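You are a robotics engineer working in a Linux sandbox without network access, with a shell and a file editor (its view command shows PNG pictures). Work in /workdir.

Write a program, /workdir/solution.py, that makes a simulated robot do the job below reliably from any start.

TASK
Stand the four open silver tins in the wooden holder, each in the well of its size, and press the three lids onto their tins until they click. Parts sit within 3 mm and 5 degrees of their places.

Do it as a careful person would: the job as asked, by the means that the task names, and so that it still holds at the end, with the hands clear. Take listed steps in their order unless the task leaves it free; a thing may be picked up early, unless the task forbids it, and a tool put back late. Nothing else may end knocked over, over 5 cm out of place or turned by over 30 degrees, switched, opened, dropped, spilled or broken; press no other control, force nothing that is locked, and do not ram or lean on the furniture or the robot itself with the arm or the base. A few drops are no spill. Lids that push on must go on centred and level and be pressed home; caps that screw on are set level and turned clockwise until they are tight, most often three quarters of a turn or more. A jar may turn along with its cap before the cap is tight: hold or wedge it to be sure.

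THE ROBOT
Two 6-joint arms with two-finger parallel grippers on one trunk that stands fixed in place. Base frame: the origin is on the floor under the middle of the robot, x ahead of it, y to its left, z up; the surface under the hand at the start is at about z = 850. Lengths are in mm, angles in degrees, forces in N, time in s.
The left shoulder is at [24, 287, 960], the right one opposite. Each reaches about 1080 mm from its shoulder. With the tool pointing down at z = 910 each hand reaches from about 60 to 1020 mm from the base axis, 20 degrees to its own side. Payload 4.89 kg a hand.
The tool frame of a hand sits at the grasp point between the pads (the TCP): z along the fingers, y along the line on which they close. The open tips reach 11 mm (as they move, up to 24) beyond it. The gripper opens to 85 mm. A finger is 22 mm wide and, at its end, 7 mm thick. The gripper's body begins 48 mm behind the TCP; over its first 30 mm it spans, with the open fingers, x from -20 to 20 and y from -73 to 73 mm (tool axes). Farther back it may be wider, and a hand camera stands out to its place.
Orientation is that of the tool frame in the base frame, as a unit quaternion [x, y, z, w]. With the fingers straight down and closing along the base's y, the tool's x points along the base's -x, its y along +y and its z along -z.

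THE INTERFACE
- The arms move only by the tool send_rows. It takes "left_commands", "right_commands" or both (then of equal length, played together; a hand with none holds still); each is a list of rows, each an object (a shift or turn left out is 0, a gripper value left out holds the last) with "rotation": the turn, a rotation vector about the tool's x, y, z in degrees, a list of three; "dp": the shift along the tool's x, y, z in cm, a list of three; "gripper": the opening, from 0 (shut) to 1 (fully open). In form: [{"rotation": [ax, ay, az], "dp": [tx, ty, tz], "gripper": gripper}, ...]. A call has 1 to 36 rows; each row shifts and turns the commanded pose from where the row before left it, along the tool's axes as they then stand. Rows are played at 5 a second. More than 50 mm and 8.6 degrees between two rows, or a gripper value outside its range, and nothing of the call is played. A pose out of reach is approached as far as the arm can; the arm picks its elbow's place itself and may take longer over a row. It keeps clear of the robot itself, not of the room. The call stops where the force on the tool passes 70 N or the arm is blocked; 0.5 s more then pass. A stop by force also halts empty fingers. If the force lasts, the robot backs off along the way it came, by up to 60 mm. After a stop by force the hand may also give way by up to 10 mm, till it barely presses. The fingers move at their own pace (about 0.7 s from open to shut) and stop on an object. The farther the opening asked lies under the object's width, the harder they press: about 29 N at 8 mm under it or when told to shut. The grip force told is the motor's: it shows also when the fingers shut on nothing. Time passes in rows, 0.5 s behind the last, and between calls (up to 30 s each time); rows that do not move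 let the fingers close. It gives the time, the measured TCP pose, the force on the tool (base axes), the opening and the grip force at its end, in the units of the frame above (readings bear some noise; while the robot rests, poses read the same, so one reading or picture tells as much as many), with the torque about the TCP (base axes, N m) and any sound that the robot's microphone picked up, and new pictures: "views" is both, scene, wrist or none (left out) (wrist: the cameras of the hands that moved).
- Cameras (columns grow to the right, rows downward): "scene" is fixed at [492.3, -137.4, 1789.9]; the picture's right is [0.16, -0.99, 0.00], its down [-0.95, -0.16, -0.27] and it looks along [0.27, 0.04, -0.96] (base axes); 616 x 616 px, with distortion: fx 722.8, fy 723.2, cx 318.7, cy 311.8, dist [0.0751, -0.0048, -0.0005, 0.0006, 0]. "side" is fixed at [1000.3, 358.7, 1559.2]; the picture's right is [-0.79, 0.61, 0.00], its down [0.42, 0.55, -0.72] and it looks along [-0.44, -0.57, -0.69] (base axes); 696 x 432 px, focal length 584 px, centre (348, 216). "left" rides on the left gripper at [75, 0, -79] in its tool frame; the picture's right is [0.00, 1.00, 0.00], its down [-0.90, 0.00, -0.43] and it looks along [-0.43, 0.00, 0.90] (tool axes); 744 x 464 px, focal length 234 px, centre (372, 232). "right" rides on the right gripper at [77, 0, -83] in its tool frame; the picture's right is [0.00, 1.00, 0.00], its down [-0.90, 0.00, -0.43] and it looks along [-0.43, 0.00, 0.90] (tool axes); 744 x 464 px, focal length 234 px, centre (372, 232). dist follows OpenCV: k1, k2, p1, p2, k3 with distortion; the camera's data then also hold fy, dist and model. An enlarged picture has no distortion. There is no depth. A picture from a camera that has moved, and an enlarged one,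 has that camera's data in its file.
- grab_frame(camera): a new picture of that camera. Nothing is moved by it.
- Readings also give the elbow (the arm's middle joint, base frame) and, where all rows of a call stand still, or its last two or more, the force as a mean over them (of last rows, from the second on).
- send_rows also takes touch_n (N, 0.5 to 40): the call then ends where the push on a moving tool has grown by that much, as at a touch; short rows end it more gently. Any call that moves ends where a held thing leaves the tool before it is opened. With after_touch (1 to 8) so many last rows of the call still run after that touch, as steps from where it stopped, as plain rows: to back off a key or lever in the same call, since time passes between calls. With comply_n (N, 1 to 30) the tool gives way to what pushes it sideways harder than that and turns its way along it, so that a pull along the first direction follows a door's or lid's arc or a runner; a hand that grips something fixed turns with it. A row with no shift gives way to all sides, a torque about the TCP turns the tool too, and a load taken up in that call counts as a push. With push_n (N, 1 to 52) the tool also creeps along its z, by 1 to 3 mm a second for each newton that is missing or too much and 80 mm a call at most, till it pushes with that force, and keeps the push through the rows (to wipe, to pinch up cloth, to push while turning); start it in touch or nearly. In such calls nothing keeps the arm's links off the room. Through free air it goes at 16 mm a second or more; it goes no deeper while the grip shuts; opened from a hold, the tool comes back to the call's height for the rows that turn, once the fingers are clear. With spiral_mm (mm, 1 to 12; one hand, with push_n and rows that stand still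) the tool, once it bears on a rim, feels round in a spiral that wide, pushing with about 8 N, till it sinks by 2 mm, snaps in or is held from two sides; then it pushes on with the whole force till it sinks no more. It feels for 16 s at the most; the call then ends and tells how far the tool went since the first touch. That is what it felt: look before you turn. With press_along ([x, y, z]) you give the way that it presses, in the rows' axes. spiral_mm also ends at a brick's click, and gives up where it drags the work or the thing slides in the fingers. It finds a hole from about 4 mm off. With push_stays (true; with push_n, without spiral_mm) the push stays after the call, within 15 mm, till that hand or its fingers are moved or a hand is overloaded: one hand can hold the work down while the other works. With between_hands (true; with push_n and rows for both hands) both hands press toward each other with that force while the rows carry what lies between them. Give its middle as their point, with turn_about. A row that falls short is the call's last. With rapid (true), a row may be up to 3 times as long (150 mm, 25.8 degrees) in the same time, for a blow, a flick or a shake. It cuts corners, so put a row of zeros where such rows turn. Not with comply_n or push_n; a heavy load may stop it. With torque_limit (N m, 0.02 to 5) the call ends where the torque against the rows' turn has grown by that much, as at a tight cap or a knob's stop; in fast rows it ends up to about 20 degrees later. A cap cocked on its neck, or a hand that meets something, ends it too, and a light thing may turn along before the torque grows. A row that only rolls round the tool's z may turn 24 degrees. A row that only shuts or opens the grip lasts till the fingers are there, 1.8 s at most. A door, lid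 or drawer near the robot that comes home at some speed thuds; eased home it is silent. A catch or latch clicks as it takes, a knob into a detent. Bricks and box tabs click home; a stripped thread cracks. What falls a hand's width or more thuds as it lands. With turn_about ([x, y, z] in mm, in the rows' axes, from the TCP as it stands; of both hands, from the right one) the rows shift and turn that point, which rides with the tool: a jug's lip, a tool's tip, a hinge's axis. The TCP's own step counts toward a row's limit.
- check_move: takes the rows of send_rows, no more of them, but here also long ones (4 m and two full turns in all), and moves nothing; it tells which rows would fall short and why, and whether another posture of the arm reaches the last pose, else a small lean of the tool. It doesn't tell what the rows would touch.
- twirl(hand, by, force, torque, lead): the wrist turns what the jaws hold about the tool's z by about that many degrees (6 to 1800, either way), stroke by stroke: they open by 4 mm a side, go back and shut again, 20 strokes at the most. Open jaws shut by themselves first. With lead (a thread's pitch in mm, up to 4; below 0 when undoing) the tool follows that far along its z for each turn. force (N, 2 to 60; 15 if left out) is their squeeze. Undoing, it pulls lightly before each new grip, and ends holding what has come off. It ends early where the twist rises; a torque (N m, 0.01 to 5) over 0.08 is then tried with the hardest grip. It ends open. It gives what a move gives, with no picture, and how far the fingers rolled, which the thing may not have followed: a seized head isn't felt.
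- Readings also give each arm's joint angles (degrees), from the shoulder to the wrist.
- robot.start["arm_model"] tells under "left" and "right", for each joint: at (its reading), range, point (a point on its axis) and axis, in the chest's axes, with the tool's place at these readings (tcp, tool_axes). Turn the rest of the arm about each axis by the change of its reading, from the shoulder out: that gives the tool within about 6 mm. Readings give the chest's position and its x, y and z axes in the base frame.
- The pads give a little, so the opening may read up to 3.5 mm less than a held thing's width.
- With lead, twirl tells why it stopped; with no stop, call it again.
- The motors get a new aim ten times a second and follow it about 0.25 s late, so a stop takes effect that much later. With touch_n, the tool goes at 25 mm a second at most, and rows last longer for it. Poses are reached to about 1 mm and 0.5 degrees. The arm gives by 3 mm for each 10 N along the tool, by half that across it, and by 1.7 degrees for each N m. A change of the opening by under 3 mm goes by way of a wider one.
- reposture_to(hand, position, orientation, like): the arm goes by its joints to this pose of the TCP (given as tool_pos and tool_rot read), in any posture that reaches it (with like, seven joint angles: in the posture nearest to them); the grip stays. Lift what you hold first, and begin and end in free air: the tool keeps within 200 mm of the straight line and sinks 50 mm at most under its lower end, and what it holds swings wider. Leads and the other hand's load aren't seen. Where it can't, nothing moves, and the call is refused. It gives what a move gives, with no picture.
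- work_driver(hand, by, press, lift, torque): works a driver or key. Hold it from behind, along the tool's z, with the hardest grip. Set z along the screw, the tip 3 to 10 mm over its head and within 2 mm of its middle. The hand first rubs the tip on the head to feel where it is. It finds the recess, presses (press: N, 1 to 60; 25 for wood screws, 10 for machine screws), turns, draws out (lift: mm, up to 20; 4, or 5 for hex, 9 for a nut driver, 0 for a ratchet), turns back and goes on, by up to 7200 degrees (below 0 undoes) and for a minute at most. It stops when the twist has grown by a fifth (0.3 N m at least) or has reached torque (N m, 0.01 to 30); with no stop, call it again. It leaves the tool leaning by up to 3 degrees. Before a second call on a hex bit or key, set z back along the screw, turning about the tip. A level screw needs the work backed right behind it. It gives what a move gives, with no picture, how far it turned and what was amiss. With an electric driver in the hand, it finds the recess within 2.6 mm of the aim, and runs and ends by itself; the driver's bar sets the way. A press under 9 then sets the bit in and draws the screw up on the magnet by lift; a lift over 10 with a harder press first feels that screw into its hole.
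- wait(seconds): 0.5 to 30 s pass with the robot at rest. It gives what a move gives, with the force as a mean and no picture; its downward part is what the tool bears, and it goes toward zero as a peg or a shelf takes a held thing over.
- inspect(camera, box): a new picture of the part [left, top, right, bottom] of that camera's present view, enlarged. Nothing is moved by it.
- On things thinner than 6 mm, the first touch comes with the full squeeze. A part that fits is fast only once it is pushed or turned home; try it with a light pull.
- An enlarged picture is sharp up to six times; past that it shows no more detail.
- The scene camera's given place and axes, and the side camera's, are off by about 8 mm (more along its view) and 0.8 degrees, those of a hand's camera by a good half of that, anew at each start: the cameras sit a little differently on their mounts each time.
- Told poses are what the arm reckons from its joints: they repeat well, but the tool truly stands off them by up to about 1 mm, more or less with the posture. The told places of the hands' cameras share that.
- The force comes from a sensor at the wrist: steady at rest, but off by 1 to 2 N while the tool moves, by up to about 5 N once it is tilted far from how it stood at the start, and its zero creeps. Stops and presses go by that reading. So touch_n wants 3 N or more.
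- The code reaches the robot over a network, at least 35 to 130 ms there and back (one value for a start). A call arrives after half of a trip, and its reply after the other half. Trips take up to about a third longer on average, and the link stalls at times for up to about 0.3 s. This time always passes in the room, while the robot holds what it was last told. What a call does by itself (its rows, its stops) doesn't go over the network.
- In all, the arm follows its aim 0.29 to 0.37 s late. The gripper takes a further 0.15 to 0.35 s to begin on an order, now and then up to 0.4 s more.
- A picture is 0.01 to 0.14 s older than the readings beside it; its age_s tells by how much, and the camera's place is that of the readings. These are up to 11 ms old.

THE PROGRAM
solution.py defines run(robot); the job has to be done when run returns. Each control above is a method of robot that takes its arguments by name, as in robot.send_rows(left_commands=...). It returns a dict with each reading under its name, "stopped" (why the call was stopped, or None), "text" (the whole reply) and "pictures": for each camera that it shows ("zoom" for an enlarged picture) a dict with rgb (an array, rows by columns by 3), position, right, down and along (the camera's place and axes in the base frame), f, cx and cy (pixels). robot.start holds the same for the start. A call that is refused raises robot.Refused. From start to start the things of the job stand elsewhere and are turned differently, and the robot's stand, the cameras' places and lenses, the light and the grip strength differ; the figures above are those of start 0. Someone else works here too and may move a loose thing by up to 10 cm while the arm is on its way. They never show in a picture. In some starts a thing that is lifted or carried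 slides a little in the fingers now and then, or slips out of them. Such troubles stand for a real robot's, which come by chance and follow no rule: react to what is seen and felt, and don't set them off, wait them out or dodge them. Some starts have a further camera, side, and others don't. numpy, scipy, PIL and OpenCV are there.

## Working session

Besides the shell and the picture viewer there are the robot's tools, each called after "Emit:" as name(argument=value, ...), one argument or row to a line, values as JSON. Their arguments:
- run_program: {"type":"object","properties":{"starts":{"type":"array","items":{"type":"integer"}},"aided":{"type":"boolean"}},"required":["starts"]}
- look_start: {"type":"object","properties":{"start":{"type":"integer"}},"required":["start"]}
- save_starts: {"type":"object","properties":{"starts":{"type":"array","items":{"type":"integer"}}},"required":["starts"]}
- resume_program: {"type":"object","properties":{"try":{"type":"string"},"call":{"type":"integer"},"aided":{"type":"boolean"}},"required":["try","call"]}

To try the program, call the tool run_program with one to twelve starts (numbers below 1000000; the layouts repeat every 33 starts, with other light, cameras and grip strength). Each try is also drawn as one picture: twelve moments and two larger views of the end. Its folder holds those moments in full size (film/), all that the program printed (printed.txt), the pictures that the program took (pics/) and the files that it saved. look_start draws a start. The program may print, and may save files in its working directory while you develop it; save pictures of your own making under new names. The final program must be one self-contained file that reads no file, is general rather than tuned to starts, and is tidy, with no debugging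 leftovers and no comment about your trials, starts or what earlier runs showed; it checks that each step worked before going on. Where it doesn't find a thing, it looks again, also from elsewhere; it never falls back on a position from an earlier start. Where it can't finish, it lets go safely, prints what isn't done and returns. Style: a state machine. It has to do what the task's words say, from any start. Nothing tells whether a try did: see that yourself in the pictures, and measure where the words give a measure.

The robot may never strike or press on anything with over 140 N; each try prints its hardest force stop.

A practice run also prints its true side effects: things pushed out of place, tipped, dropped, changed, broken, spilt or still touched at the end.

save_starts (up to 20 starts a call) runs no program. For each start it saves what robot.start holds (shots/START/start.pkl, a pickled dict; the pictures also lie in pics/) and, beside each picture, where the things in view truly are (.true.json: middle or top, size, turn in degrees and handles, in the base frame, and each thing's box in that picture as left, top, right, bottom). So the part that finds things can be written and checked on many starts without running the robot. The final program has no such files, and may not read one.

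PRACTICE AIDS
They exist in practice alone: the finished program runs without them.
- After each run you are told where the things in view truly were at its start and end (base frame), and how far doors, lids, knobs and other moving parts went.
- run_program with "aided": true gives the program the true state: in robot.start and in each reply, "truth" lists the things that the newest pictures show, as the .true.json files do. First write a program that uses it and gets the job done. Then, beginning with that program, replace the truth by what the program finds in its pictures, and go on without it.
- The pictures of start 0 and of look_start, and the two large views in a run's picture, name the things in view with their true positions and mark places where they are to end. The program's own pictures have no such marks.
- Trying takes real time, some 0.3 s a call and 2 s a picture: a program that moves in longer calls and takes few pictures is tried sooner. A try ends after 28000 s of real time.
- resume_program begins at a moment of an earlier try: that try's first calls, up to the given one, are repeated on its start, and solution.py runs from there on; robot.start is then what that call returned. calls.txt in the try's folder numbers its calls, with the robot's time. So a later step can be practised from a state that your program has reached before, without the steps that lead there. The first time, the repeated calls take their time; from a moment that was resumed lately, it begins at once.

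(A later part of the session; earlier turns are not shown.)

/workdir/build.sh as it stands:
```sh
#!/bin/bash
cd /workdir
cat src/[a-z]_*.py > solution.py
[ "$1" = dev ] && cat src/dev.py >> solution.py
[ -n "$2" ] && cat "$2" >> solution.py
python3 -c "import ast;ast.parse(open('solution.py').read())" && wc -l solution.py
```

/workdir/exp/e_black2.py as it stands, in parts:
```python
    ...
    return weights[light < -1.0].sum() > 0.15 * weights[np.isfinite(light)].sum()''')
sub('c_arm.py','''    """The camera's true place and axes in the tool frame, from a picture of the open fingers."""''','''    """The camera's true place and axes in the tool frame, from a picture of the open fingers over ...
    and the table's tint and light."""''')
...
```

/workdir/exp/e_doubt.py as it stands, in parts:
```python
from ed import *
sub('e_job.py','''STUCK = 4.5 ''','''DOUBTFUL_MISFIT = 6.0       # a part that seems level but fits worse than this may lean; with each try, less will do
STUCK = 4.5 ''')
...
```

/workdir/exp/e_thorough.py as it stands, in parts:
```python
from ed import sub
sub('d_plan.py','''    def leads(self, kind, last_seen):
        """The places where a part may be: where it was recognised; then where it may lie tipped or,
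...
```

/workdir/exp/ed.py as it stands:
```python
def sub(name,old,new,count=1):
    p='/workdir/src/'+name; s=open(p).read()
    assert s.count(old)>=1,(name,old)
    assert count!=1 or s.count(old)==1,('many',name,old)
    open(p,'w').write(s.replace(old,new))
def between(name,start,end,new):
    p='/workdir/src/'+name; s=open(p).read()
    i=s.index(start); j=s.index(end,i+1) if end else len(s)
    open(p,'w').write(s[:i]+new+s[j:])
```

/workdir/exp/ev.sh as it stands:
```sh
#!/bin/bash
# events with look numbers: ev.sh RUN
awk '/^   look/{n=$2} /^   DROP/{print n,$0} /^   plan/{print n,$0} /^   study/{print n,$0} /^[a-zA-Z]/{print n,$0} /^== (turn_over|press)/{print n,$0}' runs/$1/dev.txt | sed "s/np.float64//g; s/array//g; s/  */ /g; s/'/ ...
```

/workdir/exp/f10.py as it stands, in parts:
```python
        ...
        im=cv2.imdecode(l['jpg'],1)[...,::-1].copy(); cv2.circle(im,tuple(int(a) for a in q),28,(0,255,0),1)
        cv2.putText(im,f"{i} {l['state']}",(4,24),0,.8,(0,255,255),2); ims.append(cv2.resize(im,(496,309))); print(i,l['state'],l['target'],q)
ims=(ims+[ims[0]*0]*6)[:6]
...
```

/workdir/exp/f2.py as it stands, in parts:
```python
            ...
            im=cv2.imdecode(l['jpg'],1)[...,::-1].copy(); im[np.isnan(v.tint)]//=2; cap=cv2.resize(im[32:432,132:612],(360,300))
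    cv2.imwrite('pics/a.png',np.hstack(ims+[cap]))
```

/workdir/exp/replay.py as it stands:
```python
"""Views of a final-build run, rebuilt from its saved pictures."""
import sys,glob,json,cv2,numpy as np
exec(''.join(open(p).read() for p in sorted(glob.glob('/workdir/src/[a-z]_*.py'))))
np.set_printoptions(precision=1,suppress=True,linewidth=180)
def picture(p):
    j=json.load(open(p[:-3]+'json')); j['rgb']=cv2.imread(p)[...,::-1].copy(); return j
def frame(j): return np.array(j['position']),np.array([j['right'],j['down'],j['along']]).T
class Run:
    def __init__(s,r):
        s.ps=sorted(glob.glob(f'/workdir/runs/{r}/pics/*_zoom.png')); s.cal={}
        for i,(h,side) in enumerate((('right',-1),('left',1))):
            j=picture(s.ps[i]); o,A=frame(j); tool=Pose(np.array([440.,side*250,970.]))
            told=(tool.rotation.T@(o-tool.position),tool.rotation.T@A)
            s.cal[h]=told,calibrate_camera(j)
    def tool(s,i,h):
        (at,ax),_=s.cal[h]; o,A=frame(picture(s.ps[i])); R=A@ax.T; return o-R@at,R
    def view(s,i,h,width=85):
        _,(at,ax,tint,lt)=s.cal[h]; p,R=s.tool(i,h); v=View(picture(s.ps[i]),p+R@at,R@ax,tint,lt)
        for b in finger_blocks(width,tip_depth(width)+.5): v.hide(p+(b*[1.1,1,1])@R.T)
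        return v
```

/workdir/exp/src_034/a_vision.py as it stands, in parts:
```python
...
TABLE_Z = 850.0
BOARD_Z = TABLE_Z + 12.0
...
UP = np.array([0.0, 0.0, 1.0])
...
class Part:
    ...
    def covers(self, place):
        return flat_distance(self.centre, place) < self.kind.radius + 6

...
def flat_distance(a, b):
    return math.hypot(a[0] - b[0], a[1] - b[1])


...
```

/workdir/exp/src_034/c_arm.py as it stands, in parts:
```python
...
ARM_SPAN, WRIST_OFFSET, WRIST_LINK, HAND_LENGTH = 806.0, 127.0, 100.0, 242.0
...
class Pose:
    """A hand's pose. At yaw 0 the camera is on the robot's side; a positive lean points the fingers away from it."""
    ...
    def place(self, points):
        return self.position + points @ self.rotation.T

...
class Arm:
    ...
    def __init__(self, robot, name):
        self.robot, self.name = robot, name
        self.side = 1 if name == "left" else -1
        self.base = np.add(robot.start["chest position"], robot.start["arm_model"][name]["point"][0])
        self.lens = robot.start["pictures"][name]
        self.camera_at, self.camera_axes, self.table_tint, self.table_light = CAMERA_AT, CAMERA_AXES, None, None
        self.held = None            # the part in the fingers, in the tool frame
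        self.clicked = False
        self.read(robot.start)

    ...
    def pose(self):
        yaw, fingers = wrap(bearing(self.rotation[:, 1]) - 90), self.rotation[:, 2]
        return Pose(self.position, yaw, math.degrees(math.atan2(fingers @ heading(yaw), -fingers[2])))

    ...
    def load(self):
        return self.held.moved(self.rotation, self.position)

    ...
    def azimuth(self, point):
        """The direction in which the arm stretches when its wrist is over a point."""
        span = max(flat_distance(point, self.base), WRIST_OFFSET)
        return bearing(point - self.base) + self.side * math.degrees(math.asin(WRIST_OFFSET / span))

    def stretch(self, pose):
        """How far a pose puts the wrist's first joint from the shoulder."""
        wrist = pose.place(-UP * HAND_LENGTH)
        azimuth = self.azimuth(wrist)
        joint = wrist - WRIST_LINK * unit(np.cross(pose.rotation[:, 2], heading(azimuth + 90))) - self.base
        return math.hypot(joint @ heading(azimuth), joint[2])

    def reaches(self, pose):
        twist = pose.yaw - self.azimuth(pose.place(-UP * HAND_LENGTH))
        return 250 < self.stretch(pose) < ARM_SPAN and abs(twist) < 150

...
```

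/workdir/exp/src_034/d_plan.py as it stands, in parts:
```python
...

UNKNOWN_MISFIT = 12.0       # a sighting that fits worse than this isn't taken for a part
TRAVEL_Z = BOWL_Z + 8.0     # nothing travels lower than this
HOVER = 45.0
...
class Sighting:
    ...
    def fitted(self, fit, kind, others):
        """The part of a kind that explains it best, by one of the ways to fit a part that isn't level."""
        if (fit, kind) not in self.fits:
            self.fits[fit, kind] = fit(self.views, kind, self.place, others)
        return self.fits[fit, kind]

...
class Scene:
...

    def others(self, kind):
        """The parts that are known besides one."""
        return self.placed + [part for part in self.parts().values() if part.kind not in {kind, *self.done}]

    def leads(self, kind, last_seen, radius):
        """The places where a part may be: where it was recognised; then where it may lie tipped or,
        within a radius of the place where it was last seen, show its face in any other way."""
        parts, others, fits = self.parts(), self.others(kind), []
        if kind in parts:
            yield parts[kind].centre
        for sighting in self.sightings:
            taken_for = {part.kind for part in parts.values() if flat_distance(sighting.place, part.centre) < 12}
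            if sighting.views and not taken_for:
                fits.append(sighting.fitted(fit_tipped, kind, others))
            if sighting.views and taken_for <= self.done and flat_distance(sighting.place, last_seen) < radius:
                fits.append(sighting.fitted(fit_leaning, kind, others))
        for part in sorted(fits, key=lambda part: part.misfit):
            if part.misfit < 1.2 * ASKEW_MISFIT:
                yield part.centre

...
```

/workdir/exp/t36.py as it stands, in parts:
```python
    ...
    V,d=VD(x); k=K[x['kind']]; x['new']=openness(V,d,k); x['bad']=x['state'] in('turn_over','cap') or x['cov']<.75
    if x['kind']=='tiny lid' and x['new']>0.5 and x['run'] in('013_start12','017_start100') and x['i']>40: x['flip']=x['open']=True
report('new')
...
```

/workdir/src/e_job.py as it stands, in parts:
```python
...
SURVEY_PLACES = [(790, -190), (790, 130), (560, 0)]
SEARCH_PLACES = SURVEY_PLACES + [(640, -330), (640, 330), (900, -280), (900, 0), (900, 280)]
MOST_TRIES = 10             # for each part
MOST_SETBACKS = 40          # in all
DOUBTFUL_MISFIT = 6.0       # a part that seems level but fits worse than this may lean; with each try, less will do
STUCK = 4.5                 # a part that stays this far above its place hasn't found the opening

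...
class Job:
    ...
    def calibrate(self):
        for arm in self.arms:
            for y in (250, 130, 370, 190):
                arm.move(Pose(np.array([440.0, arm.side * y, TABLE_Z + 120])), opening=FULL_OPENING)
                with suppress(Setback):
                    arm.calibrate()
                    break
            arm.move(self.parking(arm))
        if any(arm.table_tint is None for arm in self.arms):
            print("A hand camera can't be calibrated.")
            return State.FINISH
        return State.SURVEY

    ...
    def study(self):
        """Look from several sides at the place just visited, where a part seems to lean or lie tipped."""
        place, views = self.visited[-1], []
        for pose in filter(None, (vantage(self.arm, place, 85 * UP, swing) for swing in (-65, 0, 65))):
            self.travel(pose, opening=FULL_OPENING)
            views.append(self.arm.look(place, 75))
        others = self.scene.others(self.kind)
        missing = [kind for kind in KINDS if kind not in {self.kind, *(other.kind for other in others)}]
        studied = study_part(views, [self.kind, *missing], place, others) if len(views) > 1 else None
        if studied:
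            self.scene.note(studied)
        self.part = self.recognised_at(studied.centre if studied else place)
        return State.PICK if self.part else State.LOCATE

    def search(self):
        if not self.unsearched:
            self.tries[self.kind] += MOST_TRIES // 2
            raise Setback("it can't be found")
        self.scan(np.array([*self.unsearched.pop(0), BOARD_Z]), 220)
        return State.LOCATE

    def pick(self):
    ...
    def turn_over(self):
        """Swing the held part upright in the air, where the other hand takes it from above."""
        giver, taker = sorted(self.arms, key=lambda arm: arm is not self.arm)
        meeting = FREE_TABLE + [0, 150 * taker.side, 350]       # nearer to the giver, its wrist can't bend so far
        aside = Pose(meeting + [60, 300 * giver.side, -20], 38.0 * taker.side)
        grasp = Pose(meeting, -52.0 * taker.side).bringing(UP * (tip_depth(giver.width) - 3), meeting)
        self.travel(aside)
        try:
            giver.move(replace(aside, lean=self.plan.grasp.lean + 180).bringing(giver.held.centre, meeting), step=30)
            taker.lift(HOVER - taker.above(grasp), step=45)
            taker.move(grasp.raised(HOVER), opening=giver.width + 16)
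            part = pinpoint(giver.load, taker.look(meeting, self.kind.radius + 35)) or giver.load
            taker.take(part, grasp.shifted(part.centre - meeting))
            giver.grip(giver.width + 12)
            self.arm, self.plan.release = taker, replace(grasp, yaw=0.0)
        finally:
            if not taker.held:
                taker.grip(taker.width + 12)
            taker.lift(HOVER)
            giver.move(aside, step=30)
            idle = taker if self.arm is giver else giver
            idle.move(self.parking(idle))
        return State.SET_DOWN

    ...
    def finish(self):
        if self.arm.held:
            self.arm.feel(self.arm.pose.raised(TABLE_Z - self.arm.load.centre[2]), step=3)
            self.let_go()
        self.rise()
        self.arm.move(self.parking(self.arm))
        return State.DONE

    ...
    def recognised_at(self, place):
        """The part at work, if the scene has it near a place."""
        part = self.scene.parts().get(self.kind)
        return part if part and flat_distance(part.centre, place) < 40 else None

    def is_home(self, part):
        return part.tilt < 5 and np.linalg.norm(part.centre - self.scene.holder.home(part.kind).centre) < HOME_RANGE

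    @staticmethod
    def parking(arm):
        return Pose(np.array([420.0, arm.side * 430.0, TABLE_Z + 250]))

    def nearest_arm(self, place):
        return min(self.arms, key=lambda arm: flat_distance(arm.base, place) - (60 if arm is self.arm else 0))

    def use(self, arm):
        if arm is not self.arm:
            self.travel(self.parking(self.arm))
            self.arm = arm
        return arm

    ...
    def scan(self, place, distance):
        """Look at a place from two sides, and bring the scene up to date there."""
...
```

```bash
cd /workdir && cat > exp/e_search.py <<'EOF'
from ed import *
sub('e_job.py','''SEARCH_PLACES = SURVEY_PLACES + [(640, -330), (640, 330), (900, -280), (900, 0), (900, 280)]''',
'''SEARCH_PLACES = SURVEY_PLACES + [(480, -280), (690, -360), (900, -280), (900, 0), (900, 280), (690, 360), (480, 280)]''')
sub('e_job.py','''DOUBTFUL_MISFIT = 6.0       # a part that seems level but fits worse than this may lean; with each try, less will do
''','')
sub('d_plan.py','''UNKNOWN_MISFIT = 12.0       # a sighting that fits worse than this isn't taken for a part
''','''SURE_MISFIT = 2.5           # a sighting that fits a level part worse than this may be another part
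DOUBTFUL_MISFIT = 6.0       # one that fits worse than this may lean, so it is studied before it is taken
UNKNOWN_MISFIT = 12.0       # one that fits worse than this isn't taken for a part
''')
between('d_plan.py','''    def others(self, kind):''','''        for part in sorted(fits''','''    def others(self, kind, place):
        """The parts that are known besides one that is sought at a place, where only a sure one counts."""
        loose = [part for part in self.parts().values() if part.kind not in {kind, *self.done}]
        return self.placed + [part for part in loose if part.misfit < SURE_MISFIT or not part.covers(place)]

    def leads(self, kind, last_seen, radius):
        """The places where a part may be: where it was recognised; then where it may lie tipped or,
        within a radius of the place where it was last seen, show its face in any other way."""
        parts, fits = self.parts(), []
        if kind in parts:
            yield parts[kind].centre
        sure = [part for part in parts.values() if part.misfit < SURE_MISFIT or part.kind in self.done]
        for sighting in self.sightings:
            taken_for = {part.kind for part in sure if flat_distance(sighting.place, part.centre) < 12}
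            others = self.others(kind, sighting.place)
            if sighting.views and not taken_for:
                fits.append(sighting.fitted(fit_tipped, kind, others))
            if sighting.views and taken_for <= self.done and flat_distance(sighting.place, last_seen) < radius:
                fits.append(sighting.fitted(fit_leaning, kind, others))
''')
sub('e_job.py','''        others = self.scene.others(self.kind)
''','''        others = self.scene.others(self.kind, place)
''')
sub('e_job.py','''        self.scan(np.array([*self.unsearched.pop(0), BOARD_Z]), 220)
''','''        self.scan(np.array([*self.unsearched.pop(0), BOARD_Z]), 220)
        self.visited = [place for place in self.visited if not self.recognised_at(place)]   # worth another visit
''')
sub('c_arm.py','''        self.lens = robot.start''','''        self.parking = Pose(np.array([420.0, self.side * 430.0, TABLE_Z + 250]))
        self.lens = robot.start''')
sub('c_arm.py','''        twist = pose.yaw - self.azimuth(pose.place(-UP * HAND_LENGTH))
        return 250 < self.stretch(pose) < ARM_SPAN and abs(twist) < 150''','''        """Whether the arm can take a pose, well away from where the other hand is parked."""
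        twist = pose.yaw - self.azimuth(pose.place(-UP * HAND_LENGTH))
        room = flat_distance(pose.position, self.parking.position * [1, -1, 1])
        return 250 < self.stretch(pose) < ARM_SPAN and abs(twist) < 150 and room > 280''')
sub('e_job.py','''    @staticmethod
    def parking(arm):
        return Pose(np.array([420.0, arm.side * 430.0, TABLE_Z + 250]))

''','')
sub('e_job.py','self.parking(arm)','arm.parking')
sub('e_job.py','self.parking(idle)','idle.parking')
sub('e_job.py','self.parking(self.arm)','self.arm.parking',count=2)
EOF
python3 exp/e_search.py && awk 'length>120' src/[a-z]_*.py; grep -n parking src/*.py
sed -i '/^    cover(SURVEY_PLACES+/d' exp/cover.py; python3 exp/cover.py
./build.sh dev
```

```text
src/c_arm.py:134:        self.parking = Pose(np.array([420.0, self.side * 430.0, TABLE_Z + 250]))
src/c_arm.py:174:        room = flat_distance(pose.position, self.parking.position * [1, -1, 1])
src/e_job.py:69:            arm.move(arm.parking)
src/e_job.py:180:            idle.move(idle.parking)
src/e_job.py:282:        self.arm.move(self.arm.parking)
src/e_job.py:312:            self.travel(self.arm.parking)
      y=650                  0                      -650
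 1075 ...1........111111..111112121.11111221111........1...
 1025 ...111...112111111...211233321121112111111.1...111...
  975 ....111111233221122233333332223333331111111121111....
  925 .....1111112333333233433321222333333111212222111.....
  875 ......11222333333333335542234443444222233333311......
  825 .......112233322344344443333345543432223333311.......
  775 11111111111122222223333243222233333222222222111111111
  725 .111111111112222222223222322233333322222222111111111.
  675 ..1111111111122222112322223333233334222211111111111..
  625 ...22211111112222211111112321111222322221111111222...
  575 ....222222222211112222222232222222221112222222222....
  525 .....1111111112222222222221222222211111111111111.....
  475 .....1111111111122222222221222111111111111111111.....
  425 ......111111111111222222211.1111111111111111111......
  375 .......11111111111111221.....11111111111111111.......
1682 solution.py
```

Emit:
resume_program(
  try="035_start99",
  call=44,
)

```text
start 99: the program ran to its end; ended at 514 s after 259 calls; force stops 0; side effects: none; picture: runs/036_start99/film.png
truly, at the start (base frame, mm): tiny silver tin middle [720.0, -321.0, 866.0], turned -80.0 degrees; small silver tin middle [909.0, -203.0, 873.0], turned -95.0 degrees; silver disc tin middle [806.0, -187.0, 871.0], turned 37.0 degrees; large silver tin middle [869.0, -288.0, 874.0], turned -28.0 degrees; tiny silver lid middle [740.0, -105.0, 855.0], turned -90.0 degrees; small silver lid middle [743.0, -39.0, 855.0], turned -75.0 degrees; large silver lid middle [746.0, 45.0, 855.0], turned -108.0 degrees; pick-up magnet middle [740.0, 120.0, 872.0], turned -90.0 degrees; kitchen scale tare button middle [764.0, 195.0, 869.0], slid to -0.0 (shut 0.0, open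 2.0); glass bowl middle [768.0, -410.0, 890.0], turned -95.0 degrees; small binder clip jaw middle [767.0, -415.0, 874.0], turned to -0.0 degrees (shut 0.0, open 38.0); small binder clip lever middle [771.0, -420.0, 879.0], turned to -0.0 degrees (shut 0.0, open 160.0); kitchen scale middle [850.0, 250.0, 859.0], turned -90.0 degrees; small binder clip lever middle [782.0, -421.0, 872.0], turned to -0.0 degrees (shut 0.0, open 160.0); small binder clip jaw middle [786.0, -425.0, 879.0], turned to -0.0 degrees (shut 0.0, open 38.0); wooden disc holder middle [875.0, -5.0, 861.0], turned -90.0 degrees
truly, at the end (base frame, mm): tiny silver tin middle [840.0, 32.0, 874.0], turned 134.0 degrees; small silver tin middle [840.0, -41.0, 874.0], turned -82.0 degrees; silver disc tin middle [911.0, 30.0, 873.0], turned 47.0 degrees; large silver tin middle [912.0, -41.0, 876.0], turned -4.0 degrees; tiny silver lid middle [840.0, 32.0, 881.0], turned -80.0 degrees; small silver lid middle [840.0, -41.0, 881.0], turned -105.0 degrees; large silver lid middle [912.0, -41.0, 884.0], turned -127.0 degrees; cell tester spring contact middle [736.0, 455.0, 869.0], slid to -0.0 (shut 0.0, open 1.0); glass bowl middle [768.0, -410.0, 890.0], turned -95.0 degrees; small binder clip jaw middle [767.0, -415.0, 874.0], turned to -0.0 degrees (shut 0.0, open 38.0); small binder clip lever middle [771.0, -420.0, 879.0], turned to -0.0 degrees (shut 0.0, open 160.0); aa battery middle [737.0, 550.0, 857.0], turned -82.0 degrees; cell tester middle [769.0, 425.0, 862.0], turned -90.0 degrees; small binder clip lever middle [782.0, -421.0, 872.0], turned to -0.0 degrees (shut 0.0, open 160.0); small binder clip jaw middle [786.0, -425.0, 879.0], turned to -0.0 degrees (shut 0.0, open 38.0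); cell tester test button middle [790.0, 394.0, 876.0], slid to -0.0 (shut 0.0, open 5.0)
truly, parts that move: kitchen scale tare button slides from 0 (shut) to 2 (open) mm: -0 at the start, -0 to -0 on the way, -0 at the end; small binder clip jaw turns from 0 (shut) to 38 (open) degrees: -0 at the start, -0 to -0 on the way, -0 at the end; small binder clip lever turns from 0 (shut) to 160 (open) degrees: -0 at the start, -0 to -0 on the way, -0 at the end; small binder clip lever turns from 0 (shut) to 160 (open) degrees: -0 at the start, -0 to -0 on the way, -0 at the end; small binder clip jaw turns from 0 (shut) to 38 (open) degrees: -0 at the start, -0 to -0 on the way, -0 at the end; cell tester spring contact slides from 0 (shut) to 1 (open) mm: -0 at the start, -0 to -0 on the way, -0 at the end; cell tester test button slides from 0 (shut) to 5 (open) mm: -0 at the start, -0 to -0 on the way, -0 at the end; small binder clip jaw turns from 0 (shut) to 38 (open) degrees: -0 at the start, -0 to -0 on the way, -0 at the end
turn_over (tiny tin): it slipped out of the fingers
All four tins stand in their wells, and the lids are on. t 513.5
```

```bash
cd /workdir && bash exp/ev.sh 036_start99 150 | head -12; grep -A16 '^== turn_over' runs/036_start99/dev.txt | cut -c1-170 | head -24; cat > exp/f11.py <<'EOF'
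from f2 import *
L=pickle.load(open('/workdir/runs/036_start99/log.pkl','rb')); ims=[]
for i,l in enumerate(L):
    if l['kind']=='tiny tin' and l['state'] in('study','pick','verify','turn_over') or (l['kind']=='tiny lid' and l['state'] in('cap','verify')):
        im=cv2.resize(cv2.imdecode(l['jpg'],1)[...,::-1],(310,193),interpolation=cv2.INTER_AREA)
        cv2.putText(im,f"{i} {l['state']}",(4,16),0,.55,(0,255,255),2); ims.append(im)
ims+=[ims[0]*0]*(-len(ims)%5)
cv2.imwrite('pics/a.png',np.vstack([np.hstack(ims[k:k+5]) for k in range(0,len(ims),5)]))
EOF
python3 exp/f11.py
```

```text
12 study [ 453.5 -267.6 862.6] (tiny tin, [ 453.1, -268. , 863.2], 95, 165, 0.06)
12 plan [ 453.1 -268. 863.2] tilt 95 brg 165 (right, [ 469. , -272.2, 876. ], -15, -44, [550.3, -5.6, 878.1], 30, 41, TO_TABLE, 82.5)
14 plan [559.2 -0.3 860.5] tilt 180 brg -180 (left, [570. , -6.5, 876.2], -30, -50, [570.8, -6.2, 876.2], -30, -50, TO_OTHER_HAND, 8.4)
15 == turn_over tiny tin t=184.9 n=55
15 turn_over (tiny tin): it slipped out of the fingers
19 plan [601.3 149. 860.5] tilt 0 brg 0 (left, [601.3, 149. , 884.6], -10, 0, [839.7, 31.2, 898.1], -20, 0, TO_GOAL, 0.1)
26 plan [ 909. -204. 872.5] tilt 0 brg 0 (right, [ 909., -204., 896.], 10, 0, [840. , -39. , 897.5], 20, 0, TO_GOAL, 0.1)
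33 plan [ 806.2 -187.1 871.5] tilt 0 brg 0 (left, [ 805.2, -186.6, 897.5], -30, 18, [913.2, 30.2, 899. ], -20, 18, TO_GOAL, 11.0)
40 plan [ 869. -288.5 874. ] tilt 0 brg 0 (right, [ 871.7, -288.5, 895. ], 0, 12, [913.1, -40.4, 896.5], 30, 12, TO_GOAL, 5.6)
47 plan [746.3 44.5 855. ] tilt 0 brg 0 (right, [748. , 45.9, 873.7], 40, 12, [912.3, -41.5, 902.2], 20, 12, TO_GOAL, 11.3)
52 == press large lid t=393.2 n=190
54 plan [742.6 -39.5 855. ] tilt 0 brg 0 (right, [742.6, -39.5, 875.1], 30, 0, [838.3, -41.9, 900.6], 0, 0, TO_GOAL, 5.8)
== turn_over tiny tin t=184.9 n=55
   call 57 left {} [619.4, 149.9, 1180.3] F [0.0, -0.9, -0.1] w 0.0 thud stopped in row 12 (left hand): the held thing left the tool; []
turn_over (tiny tin): it slipped out of the fingers
== recover tiny tin t=190.0 n=57
   look 16 left [ 629.4  190.6 1061.4]
   look 17 left [ 608.8  108.7 1062.2]
   scene [('tiny tin', [601, 149, 860], 0, 0.3), ('small tin', [910, -204, 872], 0, 0.4), ('medium tin', [806, -187, 872], 0, 0.2), ('large tin', [869, -289, 874], 0, 0.3
== choose tiny tin t=193.5 n=61
== locate tiny tin t=193.5 n=61
   look 18 left [ 611.7  190.3 1000.8]
   look 19 left [ 591.4  107.4 1000.6]
   scene [('tiny tin', [601, 149, 860], 0, 0.0), ('small tin', [910, -204, 872], 0, 0.4), ('medium tin', [806, -187, 872], 0, 0.2), ('large tin', [869, -289, 874], 0, 0.3
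== pick tiny tin t=198.1 n=65
   plan [601.3 149.  860.5] tilt 0 brg 0 ('left', array([601.3, 149. , 884.6]), -10, 0, array([839.7,  31.2, 898.1]), -20, 0, 'TO_GOAL', 0.1)
   look 20 left [601.4 149.2 929.6]
   disc (array([ 0.4, -0.1,  0. ]), 'r 12.93/13.10 sh 0.99', array([601.7, 148.9, 871. ]))
   call 70 left {'touch_n': 4.0} [601.9, 148.3, 884.6] F [0.3, -0.9, 0.4] w 36.4   []
```

View /workdir/pics/a.png

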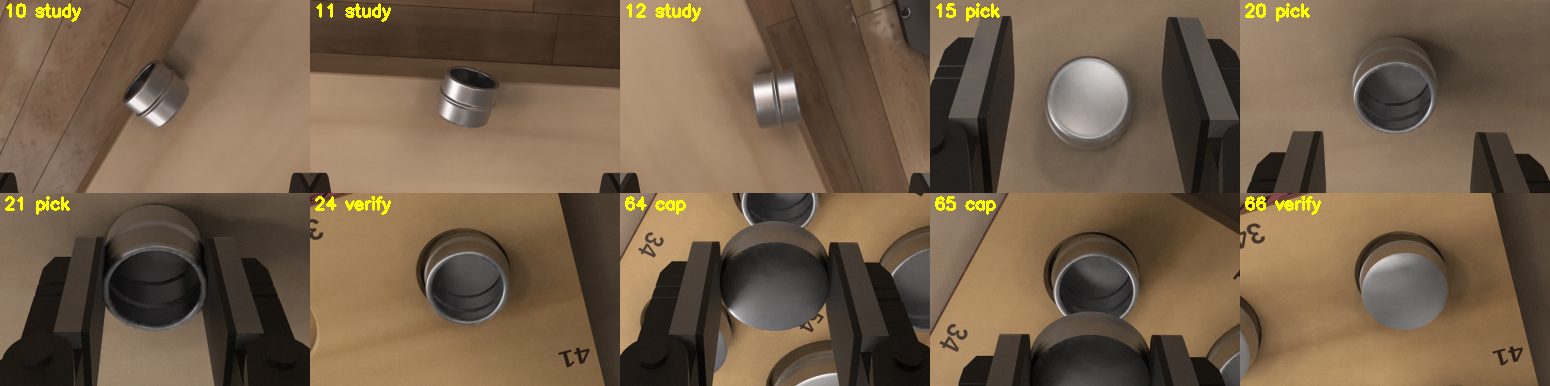

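Emit:
run_program(
  starts=[198,264,330,363],
)

```text
start 198: the program ran to its end; ended at 440 s after 251 calls; force stops 0; side effects: none; picture: runs/037_start198/film.png
truly, at the start (base frame, mm): tiny silver tin middle [720.0, -321.0, 866.0], turned -80.0 degrees; small silver tin middle [909.0, -203.0, 873.0], turned -95.0 degrees; silver disc tin middle [806.0, -187.0, 871.0], turned 37.0 degrees; large silver tin middle [869.0, -288.0, 874.0], turned -28.0 degrees; tiny silver lid middle [740.0, -105.0, 855.0], turned -90.0 degrees; small silver lid middle [743.0, -39.0, 855.0], turned -75.0 degrees; large silver lid middle [746.0, 45.0, 855.0], turned -108.0 degrees; glass bowl middle [768.0, -410.0, 890.0], turned -95.0 degrees; small binder clip lever middle [771.0, -420.0, 879.0], turned to -0.0 degrees (shut 0.0, open 160.0); small binder clip jaw middle [767.0, -415.0, 874.0], turned to -0.0 degrees (shut 0.0, open 38.0); small binder clip middle [766.0, -414.0, 872.0], turned -115.0 degrees; small binder clip lever middle [770.0, -420.0, 876.0], turned to -0.0 degrees (shut 0.0, open 160.0); small binder clip jaw middle [786.0, -425.0, 879.0], turned to -0.0 degrees (shut 0.0, open 38.0); pick-up magnet middle [740.0, 120.0, 872.0], turned -90.0 degrees; kitchen scale tare button middle [764.0, 195.0, 869.0], slid to -0.0 (shut 0.0, open 2.0); plywood base board middle [900.0, -283.0, 856.0], turned -90.0 degrees
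truly, at the end (base frame, mm): tiny silver tin middle [840.0, 32.0, 874.0], turned -40.0 degrees; small silver tin middle [840.0, -41.0, 874.0], turned -86.0 degrees; silver disc tin middle [912.0, 31.0, 873.0], turned 48.0 degrees; large silver tin middle [912.0, -41.0, 876.0], turned 2.0 degrees; tiny silver lid middle [840.0, 32.0, 881.0], turned -80.0 degrees; small silver lid middle [840.0, -41.0, 881.0], turned -104.0 degrees; large silver lid middle [912.0, -41.0, 884.0], turned -138.0 degrees; glass bowl middle [768.0, -410.0, 890.0], turned -95.0 degrees; small binder clip jaw middle [767.0, -415.0, 874.0], turned to -0.0 degrees (shut 0.0, open 38.0); small binder clip lever middle [771.0, -420.0, 879.0], turned to -0.0 degrees (shut 0.0, open 160.0); small binder clip middle [766.0, -414.0, 872.0], turned -115.0 degrees; aa battery middle [737.0, 550.0, 857.0], turned -82.0 degrees; small binder clip lever middle [770.0, -420.0, 876.0], turned to -0.0 degrees (shut 0.0, open 160.0); cell tester middle [769.0, 425.0, 862.0], turned -90.0 degrees; small binder clip jaw middle [786.0, -425.0, 879.0], turned to -0.0 degrees (shut 0.0, open 38.0); cell tester test button middle [790.0, 394.0, 876.0], slid to -0.0 (shut 0.0, open 5.0)
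truly, parts that move: small binder clip lever turns from 0 (shut) to 160 (open) degrees: -0 at the start, -0 to -0 on the way, -0 at the end; small binder clip jaw turns from 0 (shut) to 38 (open) degrees: -0 at the start, -0 to -0 on the way, -0 at the end; small binder clip lever turns from 0 (shut) to 160 (open) degrees: -0 at the start, -0 to -0 on the way, -0 at the end; small binder clip jaw turns from 0 (shut) to 38 (open) degrees: -0 at the start, -0 to -0 on the way, -0 at the end; kitchen scale tare button slides from 0 (shut) to 2 (open) mm: -0 at the start, -0 to -0 on the way, -0 at the end; cell tester test button slides from 0 (shut) to 5 (open) mm: -0 at the start, -0 to -0 on the way, -0 at the end; small binder clip jaw turns from 0 (shut) to 38 (open) degrees: -0 at the start, -0 to -0 on the way, -0 at the end; small binder clip lever turns from 0 (shut) to 160 (open) degrees: -0 at the start, -0 to -0 on the way, -0 at the end
All four tins stand in their wells, and the lids are on. t 440.0

start 264: the program ran to its end; ended at 427 s after 247 calls; force stops 0; side effects: none; picture: runs/037_start264/film.png
truly, at the start (base frame, mm): tiny silver tin middle [720.0, -321.0, 866.0], turned -80.0 degrees; small silver tin middle [909.0, -203.0, 873.0], turned -95.0 degrees; silver disc tin middle [806.0, -187.0, 871.0], turned 37.0 degrees; large silver tin middle [869.0, -288.0, 874.0], turned -28.0 degrees; tiny silver lid middle [740.0, -105.0, 855.0], turned -90.0 degrees; small silver lid middle [743.0, -39.0, 855.0], turned -75.0 degrees; large silver lid middle [746.0, 45.0, 855.0], turned -108.0 degrees; pick-up magnet middle [740.0, 120.0, 872.0], turned -90.0 degrees; kitchen scale tare button middle [764.0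, 195.0, 869.0], slid to -0.0 (shut 0.0, open 2.0); glass bowl middle [768.0, -410.0, 890.0], turned -95.0 degrees; small binder clip jaw middle [767.0, -415.0, 874.0], turned to -0.0 degrees (shut 0.0, open 38.0); small binder clip middle [766.0, -414.0, 872.0], turned -115.0 degrees; small binder clip lever middle [771.0, -420.0, 879.0], turned to -0.0 degrees (shut 0.0, open 160.0); small binder clip lever middle [770.0, -420.0, 876.0], turned to -0.0 degrees (shut 0.0, open 160.0); small binder clip jaw middle [786.0, -425.0, 879.0], turned to -0.0 degrees (shut 0.0, open 38.0); small binder clip middle [787.0, -425.0, 877.0], turned 71.0 degrees
truly, at the end (base frame, mm): tiny silver tin middle [841.0, 31.0, 874.0], turned -39.0 degrees; small silver tin middle [841.0, -41.0, 874.0], turned -85.0 degrees; silver disc tin middle [913.0, 30.0, 873.0], turned 48.0 degrees; large silver tin middle [912.0, -40.0, 876.0], turned 8.0 degrees; tiny silver lid middle [841.0, 31.0, 881.0], turned -40.0 degrees; small silver lid middle [841.0, -41.0, 881.0], turned -75.0 degrees; large silver lid middle [912.0, -40.0, 884.0], turned -137.0 degrees; glass bowl middle [768.0, -410.0, 890.0], turned -95.0 degrees; small binder clip jaw middle [767.0, -415.0, 874.0], turned to -0.0 degrees (shut 0.0, open 38.0); small binder clip lever middle [771.0, -420.0, 879.0], turned to -0.0 degrees (shut 0.0, open 160.0); small binder clip middle [766.0, -414.0, 872.0], turned -115.0 degrees; small binder clip lever middle [770.0, -420.0, 876.0], turned to -0.0 degrees (shut 0.0, open 160.0); aa battery middle [737.0, 550.0, 857.0], turned -82.0 degrees; cell tester middle [769.0, 425.0, 862.0], turned -90.0 degrees; small binder clip jaw middle [786.0, -425.0, 879.0], turned to -0.0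 degrees (shut 0.0, open 38.0); small binder clip middle [787.0, -425.0, 877.0], turned 71.0 degrees
truly, parts that move: kitchen scale tare button slides from 0 (shut) to 2 (open) mm: -0 at the start, -0 to -0 on the way, -0 at the end; small binder clip jaw turns from 0 (shut) to 38 (open) degrees: -0 at the start, -0 to -0 on the way, -0 at the end; small binder clip lever turns from 0 (shut) to 160 (open) degrees: -0 at the start, -0 to -0 on the way, -0 at the end; small binder clip lever turns from 0 (shut) to 160 (open) degrees: -0 at the start, -0 to -0 on the way, -0 at the end; small binder clip jaw turns from 0 (shut) to 38 (open) degrees: -0 at the start, -0 to -0 on the way, -0 at the end; cell tester test button slides from 0 (shut) to 5 (open) mm: -0 at the start, -0 to -0 on the way, -0 at the end; small binder clip jaw turns from 0 (shut) to 38 (open) degrees: -0 at the start, -0 to -0 on the way, -0 at the end; small binder clip lever turns from 0 (shut) to 160 (open) degrees: -0 at the start, -0 to -0 on the way, -0 at the end
All four tins stand in their wells, and the lids are on. t 426.9

start 330: the program ran to its end; ended at 455 s after 252 calls; force stops 0; side effects: none; picture: runs/037_start330/film.png
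truly, at the start (base frame, mm): tiny silver tin middle [720.0, -320.0, 866.0], turned -80.0 degrees; small silver tin middle [909.0, -203.0, 873.0], turned -95.0 degrees; silver disc tin middle [806.0, -186.0, 871.0], turned 37.0 degrees; large silver tin middle [869.0, -288.0, 874.0], turned -28.0 degrees; tiny silver lid middle [740.0, -105.0, 855.0], turned -90.0 degrees; small silver lid middle [743.0, -39.0, 855.0], turned -75.0 degrees; large silver lid middle [746.0, 45.0, 855.0], turned -108.0 degrees; pick-up magnet middle [740.0, 120.0, 872.0], turned -90.0 degrees; kitchen scale tare button middle [764.0, 195.0, 869.0], slid to -0.0 (shut 0.0, open 2.0); glass bowl middle [768.0, -410.0, 890.0], turned -95.0 degrees; small binder clip jaw middle [767.0, -414.0, 874.0], turned to -0.0 degrees (shut 0.0, open 38.0); small binder clip lever middle [771.0, -420.0, 879.0], turned to -0.0 degrees (shut 0.0, open 160.0); small binder clip middle [766.0, -414.0, 872.0], turned -115.0 degrees; small binder clip lever middle [771.0, -420.0, 876.0], turned to -0.0 degrees (shut 0.0, open 160.0); small binder clip jaw middle [787.0, -425.0, 879.0], turned to -0.0 degrees (shut 0.0, open 38.0); small binder clip middle [787.0, -425.0, 877.0], turned 71.0 degrees
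truly, at the end (base frame, mm): tiny silver tin middle [840.0, 31.0, 874.0], turned -36.0 degrees; small silver tin middle [840.0, -41.0, 874.0], turned -86.0 degrees; silver disc tin middle [912.0, 32.0, 873.0], turned 52.0 degrees; large silver tin middle [912.0, -40.0, 876.0], turned 1.0 degrees; tiny silver lid middle [840.0, 31.0, 881.0], turned -50.0 degrees; small silver lid middle [840.0, -41.0, 881.0], turned -104.0 degrees; large silver lid middle [912.0, -40.0, 884.0], turned -117.0 degrees; glass bowl middle [768.0, -410.0, 890.0], turned -95.0 degrees; small binder clip jaw middle [767.0, -414.0, 874.0], turned to -0.0 degrees (shut 0.0, open 38.0); small binder clip lever middle [771.0, -420.0, 879.0], turned to -0.0 degrees (shut 0.0, open 160.0); small binder clip middle [766.0, -414.0, 872.0], turned -115.0 degrees; small binder clip lever middle [771.0, -420.0, 876.0], turned to -0.0 degrees (shut 0.0, open 160.0); aa battery middle [737.0, 550.0, 857.0], turned -82.0 degrees; cell tester middle [769.0, 425.0, 862.0], turned -90.0 degrees; small binder clip jaw middle [787.0, -425.0, 879.0], turned to -0.0 degrees (shut 0.0, open 38.0); small binder clip middle [787.0, -425.0, 877.0], turned 71.0 degrees
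truly, parts that move: kitchen scale tare button slides from 0 (shut) to 2 (open) mm: -0 at the start, -0 to -0 on the way, -0 at the end; small binder clip jaw turns from 0 (shut) to 38 (open) degrees: -0 at the start, -0 to -0 on the way, -0 at the end; small binder clip lever turns from 0 (shut) to 160 (open) degrees: -0 at the start, -0 to -0 on the way, -0 at the end; small binder clip lever turns from 0 (shut) to 160 (open) degrees: -0 at the start, -0 to -0 on the way, -0 at the end; small binder clip jaw turns from 0 (shut) to 38 (open) degrees: -0 at the start, -0 to -0 on the way, -0 at the end; small binder clip jaw turns from 0 (shut) to 38 (open) degrees: -0 at the start, -0 to -0 on the way, -0 at the end; cell tester test button slides from 0 (shut) to 5 (open) mm: -0 at the start, -0 to -0 on the way, -0 at the end; small binder clip lever turns from 0 (shut) to 160 (open) degrees: -0 at the start, -0 to -0 on the way, -0 at the end
seat (medium tin): it slipped out of the fingers
All four tins stand in their wells, and the lids are on. t 455.1

start 363: the program ran to its end; ended at 408 s after 237 calls; force stops 0; side effects: none; picture: runs/037_start363/film.png
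truly, at the start (base frame, mm): tiny silver tin middle [720.0, -321.0, 866.0], turned -80.0 degrees; small silver tin middle [909.0, -203.0, 873.0], turned -95.0 degrees; silver disc tin middle [806.0, -187.0, 871.0], turned 37.0 degrees; large silver tin middle [869.0, -288.0, 874.0], turned -28.0 degrees; tiny silver lid middle [740.0, -105.0, 855.0], turned -90.0 degrees; small silver lid middle [743.0, -39.0, 855.0], turned -75.0 degrees; large silver lid middle [746.0, 45.0, 855.0], turned -108.0 degrees; pick-up magnet middle [740.0, 120.0, 872.0], turned -90.0 degrees; glass bowl middle [768.0, -410.0, 890.0], turned -95.0 degrees; kitchen scale tare button middle [764.0, 195.0, 869.0], slid to -0.0 (shut 0.0, open 2.0); small binder clip lever middle [771.0, -420.0, 879.0], turned to -0.0 degrees (shut 0.0, open 160.0); small binder clip jaw middle [767.0, -415.0, 874.0], turned to -0.0 degrees (shut 0.0, open 38.0); small binder clip lever middle [770.0, -420.0, 876.0], turned to -0.0 degrees (shut 0.0, open 160.0); small binder clip middle [766.0, -414.0, 872.0], turned -115.0 degrees; small binder clip jaw middle [786.0, -425.0, 879.0], turned to -0.0 degrees (shut 0.0, open 38.0); small binder clip middle [787.0, -425.0, 877.0], turned 71.0 degrees
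truly, at the end (base frame, mm): tiny silver tin middle [841.0, 31.0, 874.0], turned -40.0 degrees; small silver tin middle [841.0, -41.0, 874.0], turned -86.0 degrees; silver disc tin middle [912.0, 30.0, 873.0], turned 52.0 degrees; large silver tin middle [912.0, -41.0, 876.0], turned 12.0 degrees; tiny silver lid middle [841.0, 31.0, 881.0], turned -40.0 degrees; small silver lid middle [841.0, -41.0, 881.0], turned -75.0 degrees; large silver lid middle [912.0, -41.0, 884.0], turned -137.0 degrees; glass bowl middle [768.0, -410.0, 890.0], turned -95.0 degrees; small binder clip jaw middle [767.0, -415.0, 874.0], turned to -0.0 degrees (shut 0.0, open 38.0); small binder clip lever middle [771.0, -420.0, 879.0], turned to -0.0 degrees (shut 0.0, open 160.0); small binder clip middle [766.0, -414.0, 872.0], turned -115.0 degrees; small binder clip lever middle [770.0, -420.0, 876.0], turned to -0.0 degrees (shut 0.0, open 160.0); aa battery middle [737.0, 550.0, 857.0], turned -82.0 degrees; cell tester middle [769.0, 425.0, 862.0], turned -90.0 degrees; small binder clip jaw middle [786.0, -425.0, 879.0], turned to -0.0 degrees (shut 0.0, open 38.0); small binder clip middle [787.0, -425.0, 877.0], turned 71.0 degrees
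truly, parts that move: kitchen scale tare button slides from 0 (shut) to 2 (open) mm: -0 at the start, -0 to -0 on the way, -0 at the end; small binder clip lever turns from 0 (shut) to 160 (open) degrees: -0 at the start, -0 to -0 on the way, -0 at the end; small binder clip jaw turns from 0 (shut) to 38 (open) degrees: -0 at the start, -0 to -0 on the way, -0 at the end; small binder clip lever turns from 0 (shut) to 160 (open) degrees: -0 at the start, -0 to -0 on the way, -0 at the end; small binder clip jaw turns from 0 (shut) to 38 (open) degrees: -0 at the start, -0 to -0 on the way, -0 at the end; small binder clip jaw turns from 0 (shut) to 38 (open) degrees: -0 at the start, -0 to -0 on the way, -0 at the end; small binder clip lever turns from 0 (shut) to 160 (open) degrees: -0 at the start, -0 to -0 on the way, -0 at the end; blue binder clip jaw turns from 0 (shut) to 38 (open) degrees: -0 at the start, -0 to -0 on the way, -0 at the end
All four tins stand in their wells, and the lids are on. t 407.7
```

```bash
cd /workdir && ./build.sh && cp solution.py exp/final_038.py && rm -rf exp/src_038 && mkdir exp/src_038 && cp src/*.py exp/src_038/ && grep -nE "practice|pickle|open\(|truth|debug|TODO" solution.py; awk 'length>120' solution.py
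sed -n '/def locate/,/def pick/p' solution.py
```

```text
1579 solution.py
    def locate(self):
        """Take a fresh, near look at the next place where the part may be."""
        unvisited = (lead for lead in self.leads() if all(flat_distance(lead, old) > 20 for old in self.visited))
        place = next(unvisited, None)
        if place is None:
            return State.SEARCH
        self.visited.append(place)
        self.scan(place, 140)
        self.part = self.recognised_at(place)
        if self.part and self.is_home(self.part):
            return State.VERIFY
        if self.part:
            self.visited.append(self.part.centre)
            return State.STUDY if self.part.misfit > DOUBTFUL_MISFIT / self.tries[self.kind] else State.PICK
        near = [lead for lead in self.leads() if flat_distance(lead, place) < 25][:1]
        self.visited += near
        return State.STUDY if near or self.is_hard_to_find else State.LOCATE

    def study(self):
        """Look from several sides at the place just visited, where a part seems to lean or lie tipped."""
        place, views = self.visited[-1], []
        for pose in filter(None, (vantage(self.arm, place, 85 * UP, swing) for swing in (-65, 0, 65))):
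            self.travel(pose, opening=FULL_OPENING)
            views.append(self.arm.look(place, 75))
        others = self.scene.others(self.kind, place)
        missing = [kind for kind in KINDS if kind not in {self.kind, *(other.kind for other in others)}]
        studied = study_part(views, [self.kind, *missing], place, others) if len(views) > 1 else None
        if studied:
            self.scene.note(studied)
        self.part = self.recognised_at(studied.centre if studied else place)
        return State.PICK if self.part else State.LOCATE

    def search(self):
        if not self.unsearched:
            self.tries[self.kind] += MOST_TRIES // 2
            raise Setback("it can't be found")
        self.scan(np.array([*self.unsearched.pop(0), BOARD_Z]), 220)
        self.visited = [place for place in self.visited if not self.recognised_at(place)]   # worth another visit
        return State.LOCATE

    def pick(self):
```

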